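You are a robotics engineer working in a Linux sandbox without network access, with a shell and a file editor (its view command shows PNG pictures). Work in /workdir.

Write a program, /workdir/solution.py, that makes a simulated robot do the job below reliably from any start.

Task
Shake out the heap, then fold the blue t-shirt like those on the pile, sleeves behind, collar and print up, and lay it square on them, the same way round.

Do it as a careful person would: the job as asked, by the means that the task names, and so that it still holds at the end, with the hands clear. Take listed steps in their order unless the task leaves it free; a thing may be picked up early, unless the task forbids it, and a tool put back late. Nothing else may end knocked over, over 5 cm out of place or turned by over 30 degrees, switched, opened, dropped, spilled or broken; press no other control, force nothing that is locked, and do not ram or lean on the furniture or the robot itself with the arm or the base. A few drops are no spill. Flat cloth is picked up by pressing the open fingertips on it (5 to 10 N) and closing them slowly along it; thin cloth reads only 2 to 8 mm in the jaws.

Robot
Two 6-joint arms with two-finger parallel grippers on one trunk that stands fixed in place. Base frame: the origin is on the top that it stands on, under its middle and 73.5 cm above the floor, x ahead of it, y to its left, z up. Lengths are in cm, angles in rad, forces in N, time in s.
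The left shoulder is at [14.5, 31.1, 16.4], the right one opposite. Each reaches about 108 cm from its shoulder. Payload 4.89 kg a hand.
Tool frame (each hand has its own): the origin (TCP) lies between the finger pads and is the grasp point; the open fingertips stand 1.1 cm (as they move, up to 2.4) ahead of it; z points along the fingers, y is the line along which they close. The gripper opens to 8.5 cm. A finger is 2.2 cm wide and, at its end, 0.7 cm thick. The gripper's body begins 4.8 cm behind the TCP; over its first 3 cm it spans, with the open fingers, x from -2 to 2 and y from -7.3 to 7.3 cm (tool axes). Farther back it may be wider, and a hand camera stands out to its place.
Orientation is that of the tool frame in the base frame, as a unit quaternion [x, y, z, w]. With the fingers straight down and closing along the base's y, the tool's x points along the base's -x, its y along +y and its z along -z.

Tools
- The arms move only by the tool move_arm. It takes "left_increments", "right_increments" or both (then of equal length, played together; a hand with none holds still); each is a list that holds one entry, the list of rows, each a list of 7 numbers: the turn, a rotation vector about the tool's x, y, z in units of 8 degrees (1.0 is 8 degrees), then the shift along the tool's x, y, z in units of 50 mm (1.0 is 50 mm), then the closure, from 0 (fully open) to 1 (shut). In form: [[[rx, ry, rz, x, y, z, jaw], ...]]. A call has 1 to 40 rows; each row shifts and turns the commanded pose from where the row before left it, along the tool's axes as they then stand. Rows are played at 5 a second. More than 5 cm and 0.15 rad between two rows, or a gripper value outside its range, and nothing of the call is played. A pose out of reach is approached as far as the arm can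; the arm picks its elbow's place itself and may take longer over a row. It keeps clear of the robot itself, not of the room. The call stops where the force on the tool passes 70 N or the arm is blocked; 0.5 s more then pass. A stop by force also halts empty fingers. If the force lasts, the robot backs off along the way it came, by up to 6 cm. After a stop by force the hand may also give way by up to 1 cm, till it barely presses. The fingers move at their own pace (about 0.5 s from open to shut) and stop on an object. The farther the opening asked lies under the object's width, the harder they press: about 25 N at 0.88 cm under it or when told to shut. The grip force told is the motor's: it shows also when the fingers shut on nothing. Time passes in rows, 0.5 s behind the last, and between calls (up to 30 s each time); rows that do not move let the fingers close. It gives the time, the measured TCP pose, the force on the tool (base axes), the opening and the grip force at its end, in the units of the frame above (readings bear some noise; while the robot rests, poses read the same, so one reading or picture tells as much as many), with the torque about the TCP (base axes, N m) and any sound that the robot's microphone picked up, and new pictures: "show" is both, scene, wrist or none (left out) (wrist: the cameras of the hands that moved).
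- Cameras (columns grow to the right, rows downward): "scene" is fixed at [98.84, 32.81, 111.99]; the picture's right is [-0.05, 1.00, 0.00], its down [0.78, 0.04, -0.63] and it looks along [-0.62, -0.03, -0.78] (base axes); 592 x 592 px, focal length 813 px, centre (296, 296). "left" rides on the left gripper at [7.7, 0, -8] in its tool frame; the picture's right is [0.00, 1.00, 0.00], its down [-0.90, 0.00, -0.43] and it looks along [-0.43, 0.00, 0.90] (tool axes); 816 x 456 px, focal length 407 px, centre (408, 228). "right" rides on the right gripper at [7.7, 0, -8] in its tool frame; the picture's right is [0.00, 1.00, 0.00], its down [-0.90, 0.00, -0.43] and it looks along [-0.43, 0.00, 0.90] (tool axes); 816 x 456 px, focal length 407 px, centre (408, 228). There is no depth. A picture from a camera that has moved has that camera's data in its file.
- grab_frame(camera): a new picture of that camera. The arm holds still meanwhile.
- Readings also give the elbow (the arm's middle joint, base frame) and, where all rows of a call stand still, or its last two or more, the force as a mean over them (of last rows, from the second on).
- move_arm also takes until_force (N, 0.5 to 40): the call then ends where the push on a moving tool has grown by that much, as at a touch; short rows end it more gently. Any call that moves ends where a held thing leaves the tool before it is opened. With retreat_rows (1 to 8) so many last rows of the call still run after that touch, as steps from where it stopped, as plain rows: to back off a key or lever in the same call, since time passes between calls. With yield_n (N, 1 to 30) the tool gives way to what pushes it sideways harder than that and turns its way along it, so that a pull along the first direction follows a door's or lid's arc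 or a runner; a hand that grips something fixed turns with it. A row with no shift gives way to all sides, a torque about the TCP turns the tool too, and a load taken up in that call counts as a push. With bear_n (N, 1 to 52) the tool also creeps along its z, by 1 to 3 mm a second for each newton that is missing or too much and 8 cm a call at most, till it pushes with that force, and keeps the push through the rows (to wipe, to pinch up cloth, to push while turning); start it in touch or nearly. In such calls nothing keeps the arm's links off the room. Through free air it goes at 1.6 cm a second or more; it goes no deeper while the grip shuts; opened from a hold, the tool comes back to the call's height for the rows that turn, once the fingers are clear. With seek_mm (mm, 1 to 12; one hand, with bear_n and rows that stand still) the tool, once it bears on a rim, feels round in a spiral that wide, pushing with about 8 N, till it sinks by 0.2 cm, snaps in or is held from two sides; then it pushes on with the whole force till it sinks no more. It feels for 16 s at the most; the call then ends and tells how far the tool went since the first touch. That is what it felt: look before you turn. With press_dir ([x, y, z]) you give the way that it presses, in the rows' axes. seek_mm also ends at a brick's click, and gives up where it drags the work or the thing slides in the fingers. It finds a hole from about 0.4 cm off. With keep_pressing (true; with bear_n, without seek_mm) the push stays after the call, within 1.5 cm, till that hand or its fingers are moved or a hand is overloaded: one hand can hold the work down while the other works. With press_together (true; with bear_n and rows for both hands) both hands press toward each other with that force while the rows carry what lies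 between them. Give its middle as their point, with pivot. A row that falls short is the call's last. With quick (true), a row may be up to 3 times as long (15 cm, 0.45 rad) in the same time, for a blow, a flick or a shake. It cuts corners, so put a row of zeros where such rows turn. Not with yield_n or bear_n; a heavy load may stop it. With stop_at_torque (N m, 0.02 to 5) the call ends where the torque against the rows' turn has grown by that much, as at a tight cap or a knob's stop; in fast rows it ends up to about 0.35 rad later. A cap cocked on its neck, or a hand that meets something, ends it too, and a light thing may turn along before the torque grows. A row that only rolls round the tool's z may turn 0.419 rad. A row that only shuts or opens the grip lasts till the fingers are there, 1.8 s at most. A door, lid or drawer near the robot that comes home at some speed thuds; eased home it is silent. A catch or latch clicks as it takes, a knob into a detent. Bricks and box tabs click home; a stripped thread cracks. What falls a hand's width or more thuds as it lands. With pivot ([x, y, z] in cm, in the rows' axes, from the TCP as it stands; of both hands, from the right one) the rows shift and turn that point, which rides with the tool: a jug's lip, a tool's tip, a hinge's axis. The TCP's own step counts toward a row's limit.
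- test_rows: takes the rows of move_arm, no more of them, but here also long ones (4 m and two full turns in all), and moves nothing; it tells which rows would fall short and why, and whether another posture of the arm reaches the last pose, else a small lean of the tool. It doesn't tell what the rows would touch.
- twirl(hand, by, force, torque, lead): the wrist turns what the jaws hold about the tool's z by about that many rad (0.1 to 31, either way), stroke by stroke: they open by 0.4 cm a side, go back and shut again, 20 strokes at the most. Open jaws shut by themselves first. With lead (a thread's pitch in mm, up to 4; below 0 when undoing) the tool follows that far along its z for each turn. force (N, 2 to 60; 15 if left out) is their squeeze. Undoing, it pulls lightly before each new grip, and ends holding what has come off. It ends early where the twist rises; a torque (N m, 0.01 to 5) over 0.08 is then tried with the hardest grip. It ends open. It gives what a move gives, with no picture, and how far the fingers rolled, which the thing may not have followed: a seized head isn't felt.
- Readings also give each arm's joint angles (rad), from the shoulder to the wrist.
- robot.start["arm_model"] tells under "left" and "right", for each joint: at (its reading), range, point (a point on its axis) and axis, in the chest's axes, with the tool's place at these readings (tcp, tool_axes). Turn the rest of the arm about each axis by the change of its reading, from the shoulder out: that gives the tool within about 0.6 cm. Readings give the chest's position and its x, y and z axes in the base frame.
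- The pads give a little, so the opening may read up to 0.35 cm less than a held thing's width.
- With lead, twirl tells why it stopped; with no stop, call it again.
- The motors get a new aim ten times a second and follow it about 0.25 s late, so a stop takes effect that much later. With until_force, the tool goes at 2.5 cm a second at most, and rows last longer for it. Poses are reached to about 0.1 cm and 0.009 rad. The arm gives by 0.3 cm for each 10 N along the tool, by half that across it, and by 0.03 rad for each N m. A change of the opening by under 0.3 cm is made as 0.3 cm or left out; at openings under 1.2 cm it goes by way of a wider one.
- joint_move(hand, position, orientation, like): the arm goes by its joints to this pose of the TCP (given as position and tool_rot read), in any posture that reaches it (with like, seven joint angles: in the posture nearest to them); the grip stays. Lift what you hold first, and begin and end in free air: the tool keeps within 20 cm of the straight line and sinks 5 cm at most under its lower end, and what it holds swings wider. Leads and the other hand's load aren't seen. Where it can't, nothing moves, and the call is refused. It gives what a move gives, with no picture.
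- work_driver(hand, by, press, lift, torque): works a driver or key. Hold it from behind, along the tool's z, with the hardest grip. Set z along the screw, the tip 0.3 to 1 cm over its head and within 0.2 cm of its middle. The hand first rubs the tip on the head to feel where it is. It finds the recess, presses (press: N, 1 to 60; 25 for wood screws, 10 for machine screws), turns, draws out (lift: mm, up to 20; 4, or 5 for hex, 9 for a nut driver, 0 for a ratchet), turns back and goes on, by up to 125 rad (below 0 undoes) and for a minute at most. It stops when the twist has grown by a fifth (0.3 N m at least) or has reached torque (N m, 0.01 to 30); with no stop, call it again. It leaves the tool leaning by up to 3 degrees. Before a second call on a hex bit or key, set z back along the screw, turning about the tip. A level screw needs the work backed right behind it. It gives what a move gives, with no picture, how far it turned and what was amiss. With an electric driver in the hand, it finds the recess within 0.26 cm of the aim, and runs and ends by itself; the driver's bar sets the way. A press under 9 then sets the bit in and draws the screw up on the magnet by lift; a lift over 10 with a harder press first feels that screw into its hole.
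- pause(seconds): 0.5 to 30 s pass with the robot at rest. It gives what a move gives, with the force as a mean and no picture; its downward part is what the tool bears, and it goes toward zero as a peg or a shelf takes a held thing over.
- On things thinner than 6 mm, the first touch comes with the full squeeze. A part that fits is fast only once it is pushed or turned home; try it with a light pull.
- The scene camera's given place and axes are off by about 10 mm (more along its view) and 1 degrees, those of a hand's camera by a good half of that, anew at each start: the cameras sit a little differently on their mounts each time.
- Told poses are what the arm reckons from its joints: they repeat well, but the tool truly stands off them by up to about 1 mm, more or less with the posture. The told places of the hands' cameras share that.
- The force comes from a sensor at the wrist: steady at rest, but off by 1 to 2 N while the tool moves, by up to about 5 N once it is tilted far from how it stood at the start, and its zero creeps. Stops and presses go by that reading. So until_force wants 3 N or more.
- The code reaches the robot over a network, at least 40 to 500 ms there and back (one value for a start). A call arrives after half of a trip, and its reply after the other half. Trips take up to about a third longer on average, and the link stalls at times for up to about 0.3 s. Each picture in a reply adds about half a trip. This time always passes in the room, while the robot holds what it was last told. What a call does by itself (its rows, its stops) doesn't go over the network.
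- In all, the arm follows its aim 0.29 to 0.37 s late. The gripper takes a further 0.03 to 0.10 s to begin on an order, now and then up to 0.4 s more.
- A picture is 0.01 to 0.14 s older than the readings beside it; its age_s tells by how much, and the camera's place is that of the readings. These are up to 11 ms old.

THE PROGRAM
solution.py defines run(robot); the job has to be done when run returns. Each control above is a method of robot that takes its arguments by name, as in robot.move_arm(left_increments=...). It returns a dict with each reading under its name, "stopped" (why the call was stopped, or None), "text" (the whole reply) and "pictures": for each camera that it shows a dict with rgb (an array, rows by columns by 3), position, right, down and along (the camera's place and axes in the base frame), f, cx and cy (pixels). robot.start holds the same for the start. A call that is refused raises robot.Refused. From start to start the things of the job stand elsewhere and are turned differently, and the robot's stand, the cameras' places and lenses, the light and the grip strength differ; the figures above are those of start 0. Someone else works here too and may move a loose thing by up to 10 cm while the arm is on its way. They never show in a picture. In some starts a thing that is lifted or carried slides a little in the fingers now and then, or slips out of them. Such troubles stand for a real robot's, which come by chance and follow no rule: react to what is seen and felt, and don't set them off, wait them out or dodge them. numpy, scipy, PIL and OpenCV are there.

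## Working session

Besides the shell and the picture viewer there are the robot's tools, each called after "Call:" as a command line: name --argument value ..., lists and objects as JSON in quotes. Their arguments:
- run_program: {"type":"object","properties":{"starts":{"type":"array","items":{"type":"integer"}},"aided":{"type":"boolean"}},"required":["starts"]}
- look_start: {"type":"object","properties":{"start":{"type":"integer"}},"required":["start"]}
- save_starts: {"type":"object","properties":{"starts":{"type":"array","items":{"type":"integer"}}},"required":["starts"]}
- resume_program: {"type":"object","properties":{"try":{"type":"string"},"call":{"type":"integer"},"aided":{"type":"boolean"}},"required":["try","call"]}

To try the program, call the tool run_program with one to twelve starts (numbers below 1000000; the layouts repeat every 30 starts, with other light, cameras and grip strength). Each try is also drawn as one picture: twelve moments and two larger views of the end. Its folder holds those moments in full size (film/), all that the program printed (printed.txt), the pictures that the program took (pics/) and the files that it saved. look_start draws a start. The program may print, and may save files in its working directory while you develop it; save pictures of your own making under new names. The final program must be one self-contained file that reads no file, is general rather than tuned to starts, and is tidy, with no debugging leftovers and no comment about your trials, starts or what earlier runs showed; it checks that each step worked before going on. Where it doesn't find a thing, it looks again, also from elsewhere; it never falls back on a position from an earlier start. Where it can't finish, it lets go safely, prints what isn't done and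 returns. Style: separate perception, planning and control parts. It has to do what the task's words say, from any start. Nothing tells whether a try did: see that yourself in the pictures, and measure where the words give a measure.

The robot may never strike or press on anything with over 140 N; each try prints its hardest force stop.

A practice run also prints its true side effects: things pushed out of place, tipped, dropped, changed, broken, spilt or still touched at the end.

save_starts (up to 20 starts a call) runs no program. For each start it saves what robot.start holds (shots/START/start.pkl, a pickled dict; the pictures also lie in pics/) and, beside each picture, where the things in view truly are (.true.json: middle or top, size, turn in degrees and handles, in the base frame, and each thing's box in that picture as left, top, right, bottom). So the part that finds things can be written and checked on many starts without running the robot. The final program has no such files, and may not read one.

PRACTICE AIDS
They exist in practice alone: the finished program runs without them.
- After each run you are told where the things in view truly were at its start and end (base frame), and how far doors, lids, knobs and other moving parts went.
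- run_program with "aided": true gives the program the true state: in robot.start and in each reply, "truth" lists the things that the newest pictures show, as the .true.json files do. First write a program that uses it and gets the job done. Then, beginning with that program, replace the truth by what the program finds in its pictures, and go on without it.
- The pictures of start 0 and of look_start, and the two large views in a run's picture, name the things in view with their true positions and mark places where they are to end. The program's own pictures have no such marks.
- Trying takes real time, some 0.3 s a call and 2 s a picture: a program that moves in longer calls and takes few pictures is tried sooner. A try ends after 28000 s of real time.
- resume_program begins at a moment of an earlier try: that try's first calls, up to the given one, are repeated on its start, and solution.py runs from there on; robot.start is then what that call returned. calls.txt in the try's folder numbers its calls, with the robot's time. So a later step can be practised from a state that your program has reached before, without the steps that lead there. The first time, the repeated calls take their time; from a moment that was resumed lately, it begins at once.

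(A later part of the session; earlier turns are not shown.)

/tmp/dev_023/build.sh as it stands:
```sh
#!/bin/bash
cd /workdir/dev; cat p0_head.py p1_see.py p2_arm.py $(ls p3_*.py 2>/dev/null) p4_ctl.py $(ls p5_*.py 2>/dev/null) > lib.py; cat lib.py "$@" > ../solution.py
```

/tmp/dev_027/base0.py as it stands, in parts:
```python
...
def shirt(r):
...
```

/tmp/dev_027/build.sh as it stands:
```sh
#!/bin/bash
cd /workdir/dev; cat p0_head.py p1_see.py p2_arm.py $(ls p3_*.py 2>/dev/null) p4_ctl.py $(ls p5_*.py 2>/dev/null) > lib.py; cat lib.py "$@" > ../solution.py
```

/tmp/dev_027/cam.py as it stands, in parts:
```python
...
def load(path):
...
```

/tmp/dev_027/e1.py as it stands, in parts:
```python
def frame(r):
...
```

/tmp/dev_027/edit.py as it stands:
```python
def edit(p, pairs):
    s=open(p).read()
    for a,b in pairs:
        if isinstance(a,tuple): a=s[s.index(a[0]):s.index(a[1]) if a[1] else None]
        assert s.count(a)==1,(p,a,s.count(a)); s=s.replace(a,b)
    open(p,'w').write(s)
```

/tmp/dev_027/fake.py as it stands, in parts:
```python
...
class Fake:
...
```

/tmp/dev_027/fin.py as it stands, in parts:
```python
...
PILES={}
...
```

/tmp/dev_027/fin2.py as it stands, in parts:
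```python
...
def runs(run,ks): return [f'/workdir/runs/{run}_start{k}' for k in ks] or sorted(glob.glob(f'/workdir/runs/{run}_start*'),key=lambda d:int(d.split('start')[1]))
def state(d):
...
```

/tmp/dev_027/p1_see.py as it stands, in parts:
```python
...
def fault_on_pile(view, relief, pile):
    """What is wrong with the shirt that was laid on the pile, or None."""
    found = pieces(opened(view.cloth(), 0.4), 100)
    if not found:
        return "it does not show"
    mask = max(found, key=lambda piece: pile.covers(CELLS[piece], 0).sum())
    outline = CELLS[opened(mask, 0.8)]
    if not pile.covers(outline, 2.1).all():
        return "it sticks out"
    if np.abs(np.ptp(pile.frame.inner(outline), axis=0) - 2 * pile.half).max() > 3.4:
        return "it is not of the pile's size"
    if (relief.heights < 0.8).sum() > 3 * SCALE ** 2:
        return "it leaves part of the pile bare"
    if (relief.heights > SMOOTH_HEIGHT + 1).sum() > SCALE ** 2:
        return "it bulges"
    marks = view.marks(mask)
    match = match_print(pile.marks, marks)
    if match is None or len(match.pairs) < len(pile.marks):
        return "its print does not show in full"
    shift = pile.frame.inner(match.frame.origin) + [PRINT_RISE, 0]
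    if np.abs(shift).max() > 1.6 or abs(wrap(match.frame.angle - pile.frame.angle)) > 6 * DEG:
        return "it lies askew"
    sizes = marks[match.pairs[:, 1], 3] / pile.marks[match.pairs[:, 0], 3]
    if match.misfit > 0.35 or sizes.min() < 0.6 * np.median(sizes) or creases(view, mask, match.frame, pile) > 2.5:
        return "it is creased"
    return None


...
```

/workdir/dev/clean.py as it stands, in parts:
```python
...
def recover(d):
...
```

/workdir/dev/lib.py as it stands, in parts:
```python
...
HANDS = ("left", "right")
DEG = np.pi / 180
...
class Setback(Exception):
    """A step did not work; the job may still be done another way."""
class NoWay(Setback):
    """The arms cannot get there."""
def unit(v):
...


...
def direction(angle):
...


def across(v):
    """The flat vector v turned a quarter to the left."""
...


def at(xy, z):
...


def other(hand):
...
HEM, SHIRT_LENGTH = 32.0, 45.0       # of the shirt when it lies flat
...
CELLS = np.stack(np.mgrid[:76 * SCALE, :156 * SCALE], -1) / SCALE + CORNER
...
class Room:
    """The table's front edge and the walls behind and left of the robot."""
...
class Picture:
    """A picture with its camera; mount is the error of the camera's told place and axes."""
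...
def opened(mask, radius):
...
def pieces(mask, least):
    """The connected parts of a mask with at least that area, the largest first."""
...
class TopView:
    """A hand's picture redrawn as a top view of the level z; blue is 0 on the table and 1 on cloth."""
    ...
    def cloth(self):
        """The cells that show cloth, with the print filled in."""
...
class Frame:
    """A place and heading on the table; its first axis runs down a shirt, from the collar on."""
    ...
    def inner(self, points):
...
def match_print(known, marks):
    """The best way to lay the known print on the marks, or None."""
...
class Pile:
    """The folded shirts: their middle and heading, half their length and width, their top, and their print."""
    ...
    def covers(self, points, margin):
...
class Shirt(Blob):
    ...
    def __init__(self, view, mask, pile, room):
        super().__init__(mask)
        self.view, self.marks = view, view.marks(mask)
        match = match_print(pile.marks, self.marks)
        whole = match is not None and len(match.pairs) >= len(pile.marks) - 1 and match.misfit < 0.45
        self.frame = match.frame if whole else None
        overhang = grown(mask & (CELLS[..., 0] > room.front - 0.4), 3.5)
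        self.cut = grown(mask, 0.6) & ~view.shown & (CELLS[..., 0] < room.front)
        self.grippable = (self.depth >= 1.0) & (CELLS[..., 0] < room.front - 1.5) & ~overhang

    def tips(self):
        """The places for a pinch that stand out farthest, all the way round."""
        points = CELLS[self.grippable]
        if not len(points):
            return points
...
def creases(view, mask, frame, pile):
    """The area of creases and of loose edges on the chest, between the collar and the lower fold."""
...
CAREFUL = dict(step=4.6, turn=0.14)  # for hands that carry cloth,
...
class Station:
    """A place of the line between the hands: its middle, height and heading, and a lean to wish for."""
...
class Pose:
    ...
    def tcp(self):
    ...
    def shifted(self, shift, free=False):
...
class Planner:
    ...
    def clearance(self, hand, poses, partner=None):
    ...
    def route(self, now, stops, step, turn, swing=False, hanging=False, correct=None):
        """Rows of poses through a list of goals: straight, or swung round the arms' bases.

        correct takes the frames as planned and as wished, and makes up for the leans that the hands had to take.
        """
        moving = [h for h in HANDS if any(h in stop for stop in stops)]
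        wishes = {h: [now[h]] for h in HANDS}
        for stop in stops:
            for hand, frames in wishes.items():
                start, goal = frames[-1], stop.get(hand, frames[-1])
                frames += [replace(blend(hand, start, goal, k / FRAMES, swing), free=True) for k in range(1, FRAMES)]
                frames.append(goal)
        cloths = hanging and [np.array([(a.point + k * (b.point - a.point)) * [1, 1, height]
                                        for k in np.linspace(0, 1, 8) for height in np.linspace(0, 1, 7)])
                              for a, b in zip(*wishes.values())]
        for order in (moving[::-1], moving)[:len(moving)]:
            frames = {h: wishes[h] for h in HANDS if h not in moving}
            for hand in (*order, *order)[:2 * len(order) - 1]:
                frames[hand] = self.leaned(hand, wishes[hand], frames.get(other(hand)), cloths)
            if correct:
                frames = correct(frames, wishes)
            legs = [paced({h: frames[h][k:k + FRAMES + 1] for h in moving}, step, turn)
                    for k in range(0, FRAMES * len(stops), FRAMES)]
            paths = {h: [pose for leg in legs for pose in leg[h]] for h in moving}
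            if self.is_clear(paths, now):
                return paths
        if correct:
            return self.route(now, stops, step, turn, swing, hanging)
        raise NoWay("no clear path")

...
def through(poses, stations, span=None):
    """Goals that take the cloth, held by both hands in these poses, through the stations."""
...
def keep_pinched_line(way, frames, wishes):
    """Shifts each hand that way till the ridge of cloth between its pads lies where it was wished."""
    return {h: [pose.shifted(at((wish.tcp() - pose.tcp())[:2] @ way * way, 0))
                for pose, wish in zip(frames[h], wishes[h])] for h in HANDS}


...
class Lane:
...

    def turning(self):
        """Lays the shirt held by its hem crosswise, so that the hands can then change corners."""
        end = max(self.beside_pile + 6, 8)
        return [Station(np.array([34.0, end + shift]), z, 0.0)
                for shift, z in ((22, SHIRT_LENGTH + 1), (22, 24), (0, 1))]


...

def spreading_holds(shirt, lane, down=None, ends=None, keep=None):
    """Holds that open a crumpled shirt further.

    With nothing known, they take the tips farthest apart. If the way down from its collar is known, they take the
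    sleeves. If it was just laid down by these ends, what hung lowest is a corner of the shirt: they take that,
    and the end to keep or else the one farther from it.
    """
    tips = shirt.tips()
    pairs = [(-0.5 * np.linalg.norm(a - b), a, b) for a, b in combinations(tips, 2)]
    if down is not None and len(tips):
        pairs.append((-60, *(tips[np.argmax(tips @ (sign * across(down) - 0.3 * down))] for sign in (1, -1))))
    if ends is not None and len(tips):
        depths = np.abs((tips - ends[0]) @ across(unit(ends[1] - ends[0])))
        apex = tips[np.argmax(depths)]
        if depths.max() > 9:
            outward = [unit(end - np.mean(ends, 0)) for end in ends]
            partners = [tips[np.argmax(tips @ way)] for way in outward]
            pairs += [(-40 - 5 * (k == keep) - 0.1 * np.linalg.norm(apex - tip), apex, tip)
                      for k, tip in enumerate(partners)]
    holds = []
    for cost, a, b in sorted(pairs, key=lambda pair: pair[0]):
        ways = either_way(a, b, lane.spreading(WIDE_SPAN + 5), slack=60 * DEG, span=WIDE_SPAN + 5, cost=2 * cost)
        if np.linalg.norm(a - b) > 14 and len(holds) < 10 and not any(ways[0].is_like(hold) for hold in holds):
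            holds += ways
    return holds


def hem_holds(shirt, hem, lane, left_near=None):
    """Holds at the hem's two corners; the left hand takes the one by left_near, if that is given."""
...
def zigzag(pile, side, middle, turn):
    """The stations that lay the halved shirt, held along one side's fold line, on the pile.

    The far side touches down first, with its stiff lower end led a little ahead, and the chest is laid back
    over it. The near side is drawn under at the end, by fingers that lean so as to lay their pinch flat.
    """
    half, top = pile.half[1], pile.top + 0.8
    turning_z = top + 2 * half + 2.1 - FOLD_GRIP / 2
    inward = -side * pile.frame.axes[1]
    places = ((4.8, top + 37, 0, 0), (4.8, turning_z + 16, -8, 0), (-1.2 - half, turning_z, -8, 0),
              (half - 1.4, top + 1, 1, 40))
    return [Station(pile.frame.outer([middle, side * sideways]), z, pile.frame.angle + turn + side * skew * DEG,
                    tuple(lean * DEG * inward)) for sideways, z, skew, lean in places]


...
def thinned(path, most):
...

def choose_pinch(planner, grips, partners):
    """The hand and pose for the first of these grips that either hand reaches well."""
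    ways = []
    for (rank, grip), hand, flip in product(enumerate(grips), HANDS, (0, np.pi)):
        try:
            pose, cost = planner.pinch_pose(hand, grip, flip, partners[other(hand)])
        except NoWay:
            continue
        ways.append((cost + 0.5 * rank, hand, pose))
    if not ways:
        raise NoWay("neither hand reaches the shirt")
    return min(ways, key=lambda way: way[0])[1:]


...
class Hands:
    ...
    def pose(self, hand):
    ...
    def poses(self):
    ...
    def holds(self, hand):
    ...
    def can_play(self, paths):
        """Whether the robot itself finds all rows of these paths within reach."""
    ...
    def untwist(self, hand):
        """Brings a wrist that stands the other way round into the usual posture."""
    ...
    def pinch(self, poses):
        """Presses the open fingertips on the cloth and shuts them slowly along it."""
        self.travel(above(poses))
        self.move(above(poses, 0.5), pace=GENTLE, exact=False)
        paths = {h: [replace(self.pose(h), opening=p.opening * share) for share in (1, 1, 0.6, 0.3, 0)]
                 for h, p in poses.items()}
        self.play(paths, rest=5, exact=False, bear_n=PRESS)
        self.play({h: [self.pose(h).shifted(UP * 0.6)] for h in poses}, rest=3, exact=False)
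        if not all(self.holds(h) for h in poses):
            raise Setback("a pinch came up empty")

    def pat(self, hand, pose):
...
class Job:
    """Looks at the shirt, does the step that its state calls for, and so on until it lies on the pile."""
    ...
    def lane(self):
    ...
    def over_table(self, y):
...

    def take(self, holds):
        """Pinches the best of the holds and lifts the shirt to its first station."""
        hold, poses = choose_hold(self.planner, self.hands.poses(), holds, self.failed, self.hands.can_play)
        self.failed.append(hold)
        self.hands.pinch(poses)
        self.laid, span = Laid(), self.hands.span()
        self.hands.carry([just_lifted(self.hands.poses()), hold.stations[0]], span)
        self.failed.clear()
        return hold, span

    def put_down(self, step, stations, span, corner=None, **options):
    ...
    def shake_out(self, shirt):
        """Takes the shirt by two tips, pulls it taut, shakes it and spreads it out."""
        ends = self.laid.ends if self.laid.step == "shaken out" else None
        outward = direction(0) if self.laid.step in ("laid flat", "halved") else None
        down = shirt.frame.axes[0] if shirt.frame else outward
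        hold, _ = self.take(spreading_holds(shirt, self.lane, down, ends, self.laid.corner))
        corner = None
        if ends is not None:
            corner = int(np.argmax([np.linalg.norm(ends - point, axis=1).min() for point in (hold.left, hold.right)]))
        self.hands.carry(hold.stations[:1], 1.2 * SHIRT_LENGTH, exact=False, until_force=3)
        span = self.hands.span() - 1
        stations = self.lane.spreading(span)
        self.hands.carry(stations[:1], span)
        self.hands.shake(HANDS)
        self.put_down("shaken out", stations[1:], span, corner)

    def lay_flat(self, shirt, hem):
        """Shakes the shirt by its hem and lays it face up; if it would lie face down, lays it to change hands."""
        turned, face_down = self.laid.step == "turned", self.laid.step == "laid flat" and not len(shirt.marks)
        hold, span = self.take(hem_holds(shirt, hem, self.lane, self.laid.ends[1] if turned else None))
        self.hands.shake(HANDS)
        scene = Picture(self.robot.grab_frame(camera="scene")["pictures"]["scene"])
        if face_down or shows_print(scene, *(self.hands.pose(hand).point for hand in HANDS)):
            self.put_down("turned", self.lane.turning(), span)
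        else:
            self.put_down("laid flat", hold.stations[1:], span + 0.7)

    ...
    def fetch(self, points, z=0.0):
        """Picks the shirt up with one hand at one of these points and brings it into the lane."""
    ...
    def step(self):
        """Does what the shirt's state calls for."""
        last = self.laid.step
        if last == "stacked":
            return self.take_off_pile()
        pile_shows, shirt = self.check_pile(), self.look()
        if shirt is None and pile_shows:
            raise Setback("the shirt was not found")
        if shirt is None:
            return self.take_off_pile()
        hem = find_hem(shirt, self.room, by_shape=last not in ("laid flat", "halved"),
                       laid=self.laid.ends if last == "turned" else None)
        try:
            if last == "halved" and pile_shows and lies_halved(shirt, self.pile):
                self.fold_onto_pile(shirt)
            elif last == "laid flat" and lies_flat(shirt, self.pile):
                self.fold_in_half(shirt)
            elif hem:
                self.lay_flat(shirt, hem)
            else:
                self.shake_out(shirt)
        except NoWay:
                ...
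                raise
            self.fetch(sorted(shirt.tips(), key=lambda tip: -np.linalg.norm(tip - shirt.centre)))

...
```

View /workdir/pics/m.png

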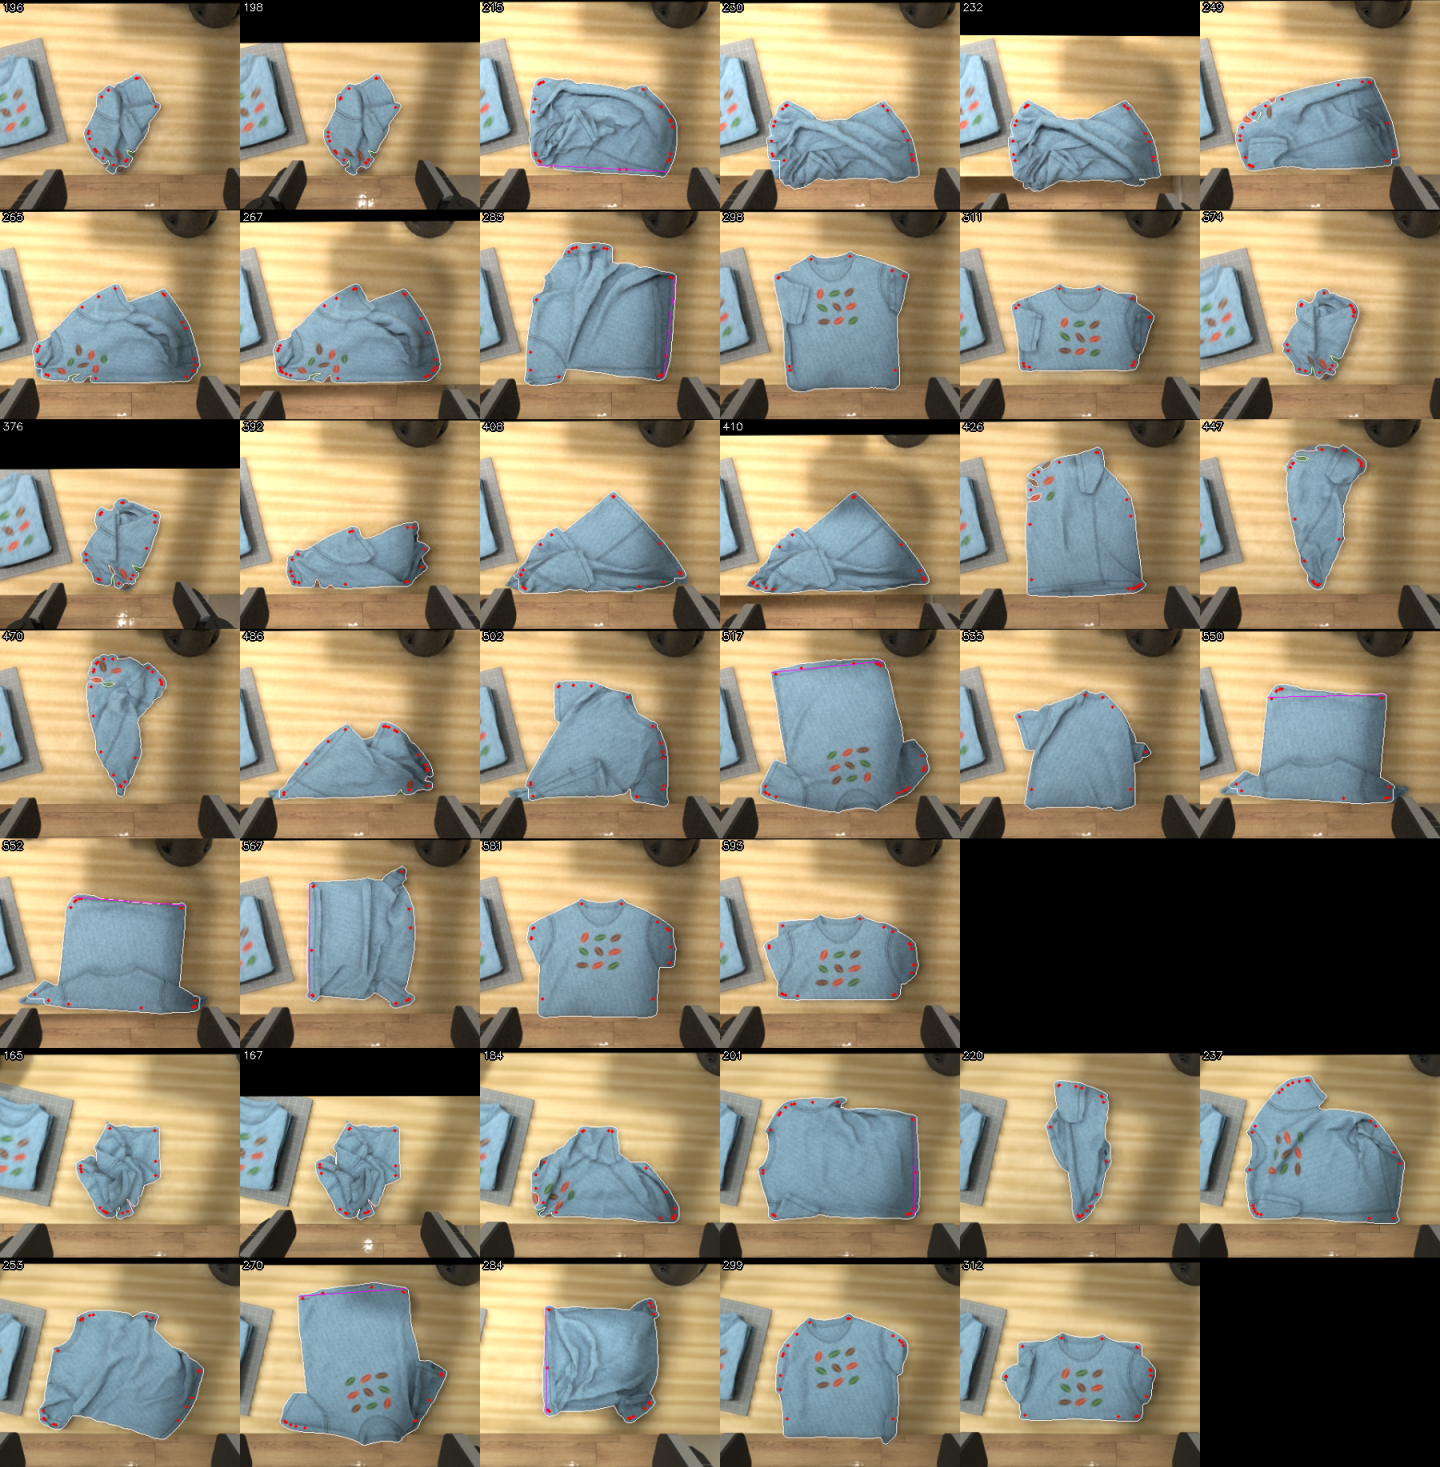

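```bash
cd /workdir; cp -r dev /tmp/dev_027b; cat > /tmp/e40.py <<'E'
import sys; sys.path.insert(0,'/workdir/dev')
from edit import edit
edit('/workdir/dev/p1_see.py',[
("""        self.grippable = (self.depth >= 1.0) & (CELLS[..., 0] < room.front - 1.5) & ~overhang

    def tips(self):
        \"\"\"The places for a pinch that stand out farthest, all the way round.\"\"\"
        points = CELLS[self.grippable]
""","""        self.on_table = (CELLS[..., 0] < room.front - 1.5) & ~overhang

    def tips(self, inset):
        \"\"\"The places for a pinch, that far inside the outline, that stand out farthest all the way round.\"\"\"
        points = CELLS[self.on_table & (self.depth >= inset)]
"""),
])
edit('/workdir/dev/p2_arm.py',[
("""    \"\"\"Shifts each hand that way till the ridge of cloth between its pads lies where it was wished.\"\"\"
    return {h: [pose.shifted(at((wish.tcp() - pose.tcp())[:2] @ way * way, 0))
""","""    \"\"\"Shifts each hand that way, by half of what its lean takes the ridge of cloth between its pads out of line.\"\"\"
    return {h: [pose.shifted(at((wish.tcp() - pose.tcp())[:2] @ way * way / 2, 0))
"""),
])
edit('/workdir/dev/p3_plan.py',[
("""    def turning(self):
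        \"\"\"Lays the shirt held by its hem crosswise, so that the hands can then change corners.\"\"\"
        end = max(self.beside_pile + 6, 8)
        return [Station(np.array([34.0, end + shift]), z, 0.0)
                for shift, z in ((22, SHIRT_LENGTH + 1), (22, 24), (0, 1))]
""","""    def turnings(self):
        \"\"\"Ways to lay the shirt held by its hem crosswise, so that the hands can then change corners.\"\"\"
        end = max(self.beside_pile + 6, 8)
        return [[Station(np.array([x, end + shift]), z, angle)
                 for shift, z in ((22, SHIRT_LENGTH + 1), (22, 24), (0, 1))]
                for x, angle in product((34.0, 36.0), (0.0, np.pi))]
"""),
("def spreading_holds(shirt, lane, down=None, ends=None, keep=None):","def spreading_holds(tips, lane, down=None, ends=None, keep=None):"),
("""    tips = shirt.tips()
    pairs = [(-0.5""","""    pairs = [(-0.5"""),
("""    places = ((4.8, top + 37, 0, 0), (4.8, turning_z + 16, -8, 0), (-1.2 - half, turning_z, -8, 0),""",
"""    places = ((5.3, top + 37, 0, 0), (5.3, turning_z + 16, -5, 0), (-0.7 - half, turning_z, -5, 0),"""),
("""def choose_pinch(planner, grips, partners):""","""def choose_stations(planner, poses, ways, span, can_play):
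    \"\"\"Of these lists of stations, the first that both hands can carry the cloth through with room to spare.\"\"\"
    routes = []
    for stations in ways:
        with suppress(NoWay):
            paths = planner.route(poses, through(poses, stations, span), hanging=True, **CAREFUL)
            room = min(planner.clearance(hand, paths[hand], paths[other(hand)]).min() for hand in HANDS)
            routes.append((min(room, 0.8), stations, paths))
    for _, stations, paths in sorted(routes, key=lambda route: -route[0]):
        if can_play({hand: thinned(paths[hand], 40) for hand in HANDS}):
            return stations
    raise NoWay("no clear way to lay the shirt down")


def choose_pinch(planner, grips, partners):"""),
])
edit('/workdir/dev/p4_ctl.py',[
("""for h in HANDS}

    def tool(self, hand):""","""for h in HANDS}
        self.misses = 0                  # pinches in a row that came up empty

    def tool(self, hand):"""),
("""        if not all(self.holds(h) for h in poses):
            raise Setback("a pinch came up empty")
""","""        self.misses = 0 if all(self.holds(h) for h in poses) else self.misses + 1
        if self.misses:
            raise Setback("a pinch came up empty")
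"""),
])
edit('/workdir/dev/p5_job.py',[
("""    def take(self, holds):""","""    def tips(self, shirt):
        \"\"\"Where to pinch the crumpled shirt: deeper in after a miss, as a high heap shows wider than it is.\"\"\"
        return shirt.tips(1.0 + 1.2 * min(self.hands.misses, 2))

    def take(self, holds):"""),
("spreading_holds(shirt, self.lane, down, ends, self.laid.corner)","spreading_holds(self.tips(shirt), self.lane, down, ends, self.laid.corner)"),
("""            self.put_down("turned", self.lane.turning(), span)
""","""            stations = choose_stations(self.planner, self.hands.poses(), self.lane.turnings(), span, self.hands.can_play)
            self.put_down("turned", stations, span)
"""),
("""        try:
            if last == "halved" and pile_shows""","""        try:
            if self.hands.misses > 2:
                self.shake_out(shirt)
            elif last == "halved" and pile_shows"""),
("self.fetch(sorted(shirt.tips(), key","self.fetch(sorted(self.tips(shirt), key"),
])
E
python3 /tmp/e40.py; bash dev/build.sh; awk 'length>120' solution.py
cat > /tmp/t32.py <<'E'
import sys; sys.path.insert(0,'/workdir/dev')
from lib import *
from fin import PILES
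import fake
PILES.setdefault(21,dict(centre=[32.5,-21,3],yaw=80))
class Sh:
    def nearest(s,p,m): return p
rng=np.random.default_rng(int(sys.argv[1]))
for k in map(int,sys.argv[2:]):
  for t in range(7):
    room=Room(57.4,53.8,-24) if k in (20,27) else Room(52.4,72,-24)
    job=Job(fake.Fake(k,pics=[0]*99)); job.pile=Pile(Frame(np.array(PILES[k]['centre'][:2]),(PILES[k]['yaw']-90)*DEG),np.array([11,9.2]),4.2,None); job.planner.room=room
    if k==13: job.hands.untwist('left')
    y=job.lane.y; job.over_table(y)
    c,a=[((17,y),90),((22,y),80),((35,y+19),0),((35,y-19),170),((35,y+17),-20),((36,y-15),150),((46,y),100)][t]
    c=np.array(c,float); hem=(c+15.5*direction(a*DEG),c-15.5*direction(a*DEG))
    out=f'{k} {c} {a}: '
    try:
        hold,span=job.take(hem_holds(Sh(),hem,job.lane)); out+=f"yaws {[round(p.yaw/DEG) for p in job.hands.poses().values()]}"
        st=choose_stations(job.planner,job.hands.poses(),job.lane.turnings(),span,lambda p:True); out+=f' -> {st[-1].middle} {st[-1].angle:.1f}'
        job.put_down('turned',st,span); job.over_table(y); e=job.laid.ends; d=unit(e[0]-e[1])
        hem=(e[0]+1.5*d,e[1]-1.5*d); hem=hem if across(hem[1]-hem[0])[1]>0 else hem[::-1]
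        hold,span=job.take(hem_holds(Sh(),hem,job.lane,e[1])); job.put_down('laid flat',hold.stations[1:],span); out+=' ok'
    except Setback as e: out+=' FAIL '+str(e)
    print(out,flush=True)
E
(python3 /tmp/t32.py 0 27 3 9 > /tmp/o1 &  python3 /tmp/t32.py 0 20 1 28 > /tmp/o2; wait); cat /tmp/o1 /tmp/o2
```

```text
            stations = choose_stations(self.planner, self.hands.poses(), self.lane.turnings(), span, self.hands.can_play)
27 [17.  9.] 90: yaws [-90, 90] -> [34.  8.] 3.1 ok
27 [22.  9.] 80: yaws [-90, 90] -> [34.  8.] 3.1 ok
27 [35. 28.] 0: yaws [-90, -90] -> [34.  8.] 3.1 ok
27 [ 35. -10.] 170: yaws [-90, -90] -> [34.  8.] 3.1 ok
27 [35. 26.] -20: yaws [-90, -90] -> [34.  8.] 3.1 ok
27 [36. -6.] 150: yaws [-90, -90] -> [34.  8.] 3.1 ok
27 [46.  9.] 100: yaws [-90, 90] -> [34.  8.] 3.1 ok
3 [17. 27.] 90: yaws [135, 90] -> [36.  13.4] 0.0 ok
3 [22. 27.] 80: yaws [75, 90] -> [34.  13.4] 3.1 ok
3 [35. 46.] 0: yaws [90, 75] -> [34.  13.4] 0.0 ok
3 [35.  8.] 170: yaws [-90, -90] -> [34.  13.4] 3.1 ok
3 [35. 44.] -20: yaws [90, -90] -> [36.  13.4] 3.1 ok
3 [36. 12.] 150: yaws [-90, -90] -> [34.  13.4] 3.1 ok
3 [46. 27.] 100: yaws [90, 90] -> [36.  13.4] 0.0 ok
9 [17.  20.7] 90: yaws [90, 90] -> [34.  8.] 0.0 ok
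9 [22.  20.7] 80: yaws [105, 90] -> [34.  8.] 0.0 ok
9 [35.  39.7] 0: yaws [90, 90] -> [34.  8.] 0.0 ok
9 [35.   1.7] 170: yaws [-90, -90] -> [34.  8.] 3.1 ok
9 [35.  37.7] -20: yaws [-90, -90] -> [34.  8.] 3.1 ok
9 [36.   5.7] 150: yaws [-90, -90] -> [34.  8.] 3.1 ok
9 [46.  20.7] 100: yaws [-90, 90] -> [34.  8.] 0.0 ok
20 [17.  9.] 90: yaws [-90, 90] -> [34.  8.] 3.1 ok
20 [22.  9.] 80: yaws [-90, 90] -> [34.  8.] 3.1 ok
20 [35. 28.] 0: yaws [-90, -90] -> [34.  8.] 3.1 ok
20 [ 35. -10.] 170: yaws [-90, -90] -> [34.  8.] 3.1 ok
20 [35. 26.] -20: yaws [-90, -90] -> [34.  8.] 3.1 ok
20 [36. -6.] 150: yaws [-90, -90] -> [34.  8.] 3.1 ok
20 [46.  9.] 100: yaws [-90, 90] -> [34.  8.] 3.1 ok
1 [17.  10.7] 90: yaws [-90, 90] -> [34.  8.] 0.0 ok
1 [22.  10.7] 80: yaws [-90, 90] -> [34.  8.] 0.0 ok
1 [35.  29.7] 0: yaws [-90, -90] -> [34.  8.] 3.1 ok
1 [35.  -8.3] 170: yaws [-90, -90] -> [34.  8.] 3.1 ok
1 [35.  27.7] -20: yaws [-90, -90] -> [34.  8.] 3.1 ok
1 [36.  -4.3] 150: yaws [-90, -90] -> [34.  8.] 3.1 ok
1 [46.  10.7] 100: yaws [-90, 90] -> [34.  8.] 0.0 ok
28 [17. 27.] 90: yaws [135, 90] -> [36.  13.3] 0.0 ok
28 [22. 27.] 80: yaws [75, 90] -> [34.  13.3] 3.1 ok
28 [35. 46.] 0: yaws [90, 75] -> [34.  13.3] 0.0 ok
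28 [35.  8.] 170: yaws [-90, -90] -> [34.  13.3] 3.1 ok
28 [35. 44.] -20: yaws [90, -90] -> [36.  13.3] 3.1 ok
28 [36. 12.] 150: yaws [-90, -90] -> [34.  13.3] 3.1 ok
28 [46. 27.] 100: yaws [90, 90] -> [36.  13.3] 0.0 ok
```

```bash
cd /workdir; python3 - <<'E'
import sys; sys.path.insert(0,'/workdir/dev')
from edit import edit
edit('/workdir/dev/p5_job.py',[("""            stations = choose_stations(self.planner, self.hands.poses(), self.lane.turnings(), span, self.hands.can_play)
            self.put_down("turned", stations, span)
""","""            way = choose_stations(self.planner, self.hands.poses(), self.lane.turnings(), span, self.hands.can_play)
            self.put_down("turned", way, span)
""")])
E
bash dev/build.sh; cat > /tmp/t33.py <<'E'
import sys; sys.path.insert(0,'/workdir/dev')
from clean import *
import os
cache='/tmp/lays.pkl'
if not os.path.exists(cache):
    L=[]
    for d in runs('027',[]):
        out=recover(d)[-1]
        for n,(t,pile,pics) in enumerate(out):
            if n+1<len(out) and int(out[n+1][0])-int(t)<90: continue
            L.append((d.split('start')[-1]+'.'+t,pile,pics))
    for d in runs('025',[])+runs('026',[]):
        mount,pile=state(d); f=sorted(glob.glob(d+'/x_s*.pkl'))[-1]
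        L.append((d.split('start')[-1],pile,[Picture(x,mount) for x in pickle.load(open(f,'rb'))[:3]]))
    pickle.dump(L,open(cache,'wb'))
for t,pile,pics in pickle.load(open(cache,'rb')):
    v=TopView(pics[2],pile.top+1.8); mask=max(pieces(opened(v.cloth(),0.4),100),key=lambda p:pile.covers(CELLS[p],0).sum())
    marks=v.marks(mask); m=match_print(pile.marks,marks)
    sizes = marks[m.pairs[:, 1], 3] / pile.marks[m.pairs[:, 0], 3]
    o=pile.frame.inner(CELLS[opened(mask,0.8)]); 
    r=cv2.minAreaRect(o.astype('f4')); fill=len(o)/25/(r[1][0]+.2)/(r[1][1]+.2)
    print(t,'crease %.1f misfit %.2f size %.2f'%(creases(v,mask,m.frame,pile),m.misfit,sizes.min()/np.median(sizes)),'rect',np.round(sorted(r[1]),1),round((r[2]+45)%90-45,1),'fill %.3f'%fill)
E
python3 /tmp/t33.py
```

```text
191.144 crease 0.0 misfit 0.16 size 0.85 rect [20.4 23.3] 5.3 fill 0.869
199.142 crease 1.4 misfit 0.11 size 0.88 rect [20.3 22.8] 0.6 fill 0.904
200.141 crease 0.0 misfit 0.24 size 0.84 rect [21.7 23.1] -5.5 fill 0.885
200.321 crease 0.0 misfit 0.17 size 0.78 rect [21.6 22.9] -0.3 fill 0.900
201.176 crease 0.0 misfit 0.14 size 0.85 rect [21.7 24.2] 0.7 fill 0.879
202.133 crease 0.0 misfit 0.16 size 0.87 rect [20.  23.1] -0.4 fill 0.922
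203.109 crease 0.0 misfit 0.17 size 0.88 rect [21.3 23.8] -1.9 fill 0.893
204.142 crease 1.3 misfit 0.14 size 0.90 rect [20.1 23.2] -3.3 fill 0.882
205.176 crease 0.0 misfit 0.18 size 0.92 rect [21.3 22.6] -0.5 fill 0.906
205.355 crease 1.0 misfit 0.18 size 0.85 rect [18.9 23. ] -0.9 fill 0.908
205.628 crease 0.0 misfit 0.20 size 0.90 rect [21.  23.2] -1.2 fill 0.886
206.142 crease 0.0 misfit 0.13 size 0.86 rect [21.  22.9] -0.4 fill 0.886
207.122 crease 0.0 misfit 0.25 size 0.82 rect [21.6 23.4] -3.9 fill 0.861
207.386 crease 0.7 misfit 0.21 size 0.77 rect [21.4 24.4] -3.9 fill 0.862
208.133 crease 0.0 misfit 0.16 size 0.88 rect [20.4 23.3] -0.4 fill 0.921
209.144 crease 0.0 misfit 0.14 size 0.90 rect [22.  24.2] 0.6 fill 0.871
209.356 crease 0.0 misfit 0.19 size 0.81 rect [21.4 23. ] -2.1 fill 0.896
60 crease 0.0 misfit 0.11 size 0.91 rect [21.9 23.2] -0.2 fill 0.896
61 crease 0.6 misfit 0.13 size 0.91 rect [21.5 23.3] -0.3 fill 0.903
62 crease 0.0 misfit 0.12 size 0.93 rect [21.7 23.9] 1.2 fill 0.890
63 crease 0.0 misfit 0.16 size 0.89 rect [21.7 23.8] -1.7 fill 0.897
64 crease 0.0 misfit 0.16 size 0.88 rect [21.  22.3] 0.2 fill 0.908
65 crease 0.0 misfit 0.14 size 0.90 rect [21.7 23.1] -0.6 fill 0.918
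66 crease 0.0 misfit 0.13 size 0.90 rect [21.4 23.4] -0.9 fill 0.893
67 crease 0.0 misfit 0.13 size 0.89 rect [21.7 24.6] 0.5 fill 0.892
68 crease 0.0 misfit 0.13 size 0.89 rect [22.1 23.4] -1.8 fill 0.891
74 crease 0.0 misfit 0.15 size 0.90 rect [21.2 23.1] -0.2 fill 0.901
80 crease 0.0 misfit 0.11 size 0.76 rect [22.1 23.3] 2.0 fill 0.900
87 crease 0.0 misfit 0.17 size 0.74 rect [21.7 22.9] 2.8 fill 0.882
69 crease 0.8 misfit 0.15 size 0.93 rect [20.3 23.8] -0.3 fill 0.890
70 crease 0.0 misfit 0.15 size 0.88 rect [20.4 23.4] 0.8 fill 0.901
71 crease 0.0 misfit 0.13 size 0.89 rect [20.4 23.6] -2.2 fill 0.880
72 crease 0.0 misfit 0.14 size 0.85 rect [20.6 23. ] -0.8 fill 0.919
73 crease 0.0 misfit 0.16 size 0.94 rect [20.  23.1] 1.2 fill 0.925
75 crease 0.0 misfit 0.14 size 0.95 rect [20.1 23.2] 2.3 fill 0.887
76 crease 0.7 misfit 0.10 size 0.84 rect [20.7 24.4] 1.3 fill 0.868
77 crease 0.0 misfit 0.16 size 0.86 rect [20.6 23.4] -0.5 fill 0.902
78 crease 0.0 misfit 0.14 size 0.92 rect [19.9 23.6] 0.7 fill 0.897
79 crease 2.0 misfit 0.14 size 0.94 rect [20.5 23. ] 0.2 fill 0.918
110 crease 0.0 misfit 0.17 size 0.87 rect [21.2 23.9] -0.3 fill 0.890
117 crease 0.0 misfit 0.18 size 0.80 rect [20.  23.2] 1.4 fill 0.882
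```

```bash
cd /workdir; sed -i 's/2 \* pile.half).max() > 3.4:/2 * pile.half).max() > 3.1:/' dev/p1_see.py; bash dev/build.sh; awk 'length>120' solution.py; grep -n "> 3.1" solution.py; (python3 dev/dry.py 0 13 20 27w 3 > /tmp/o1 & python3 dev/dry.py 28 9j 14w 5 > /tmp/o2; wait); cat /tmp/o1 /tmp/o2; python3 -m pyflakes solution.py 2>&1 | head
```

```text
497:    if np.abs(np.ptp(pile.frame.inner(outline), axis=0) - 2 * pile.half).max() > 3.1:
0 156 14 shirt shaken out | shirt turned | shirt laid flat | shirt halved | shirt stacked
13 131 10 shirt shaken out | shirt laid flat | shirt halved | shirt stacked
20 181 15 shirt shaken out | shirt turned | shirt laid flat | shirt halved | shirt stacked
27w 179 14 shirt shaken out | shirt turned | shirt laid flat | shirt halved | shirt stacked
3 158 12 shirt shaken out | shirt turned | shirt laid flat | shirt halved | shirt stacked
28 158 14 shirt shaken out | shirt turned | shirt laid flat | shirt halved | shirt stacked
9j 183 14 shirt shaken out | shirt shaken out | shirt turned | shirt laid flat | shirt halved | shirt stacked
14w 159 13 shirt shaken out | shirt turned | shirt laid flat | shirt halved | shirt stacked
5 155 13 shirt shaken out | shirt turned | shirt laid flat | shirt halved | shirt stacked
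python3.13: No module named pyflakes
```

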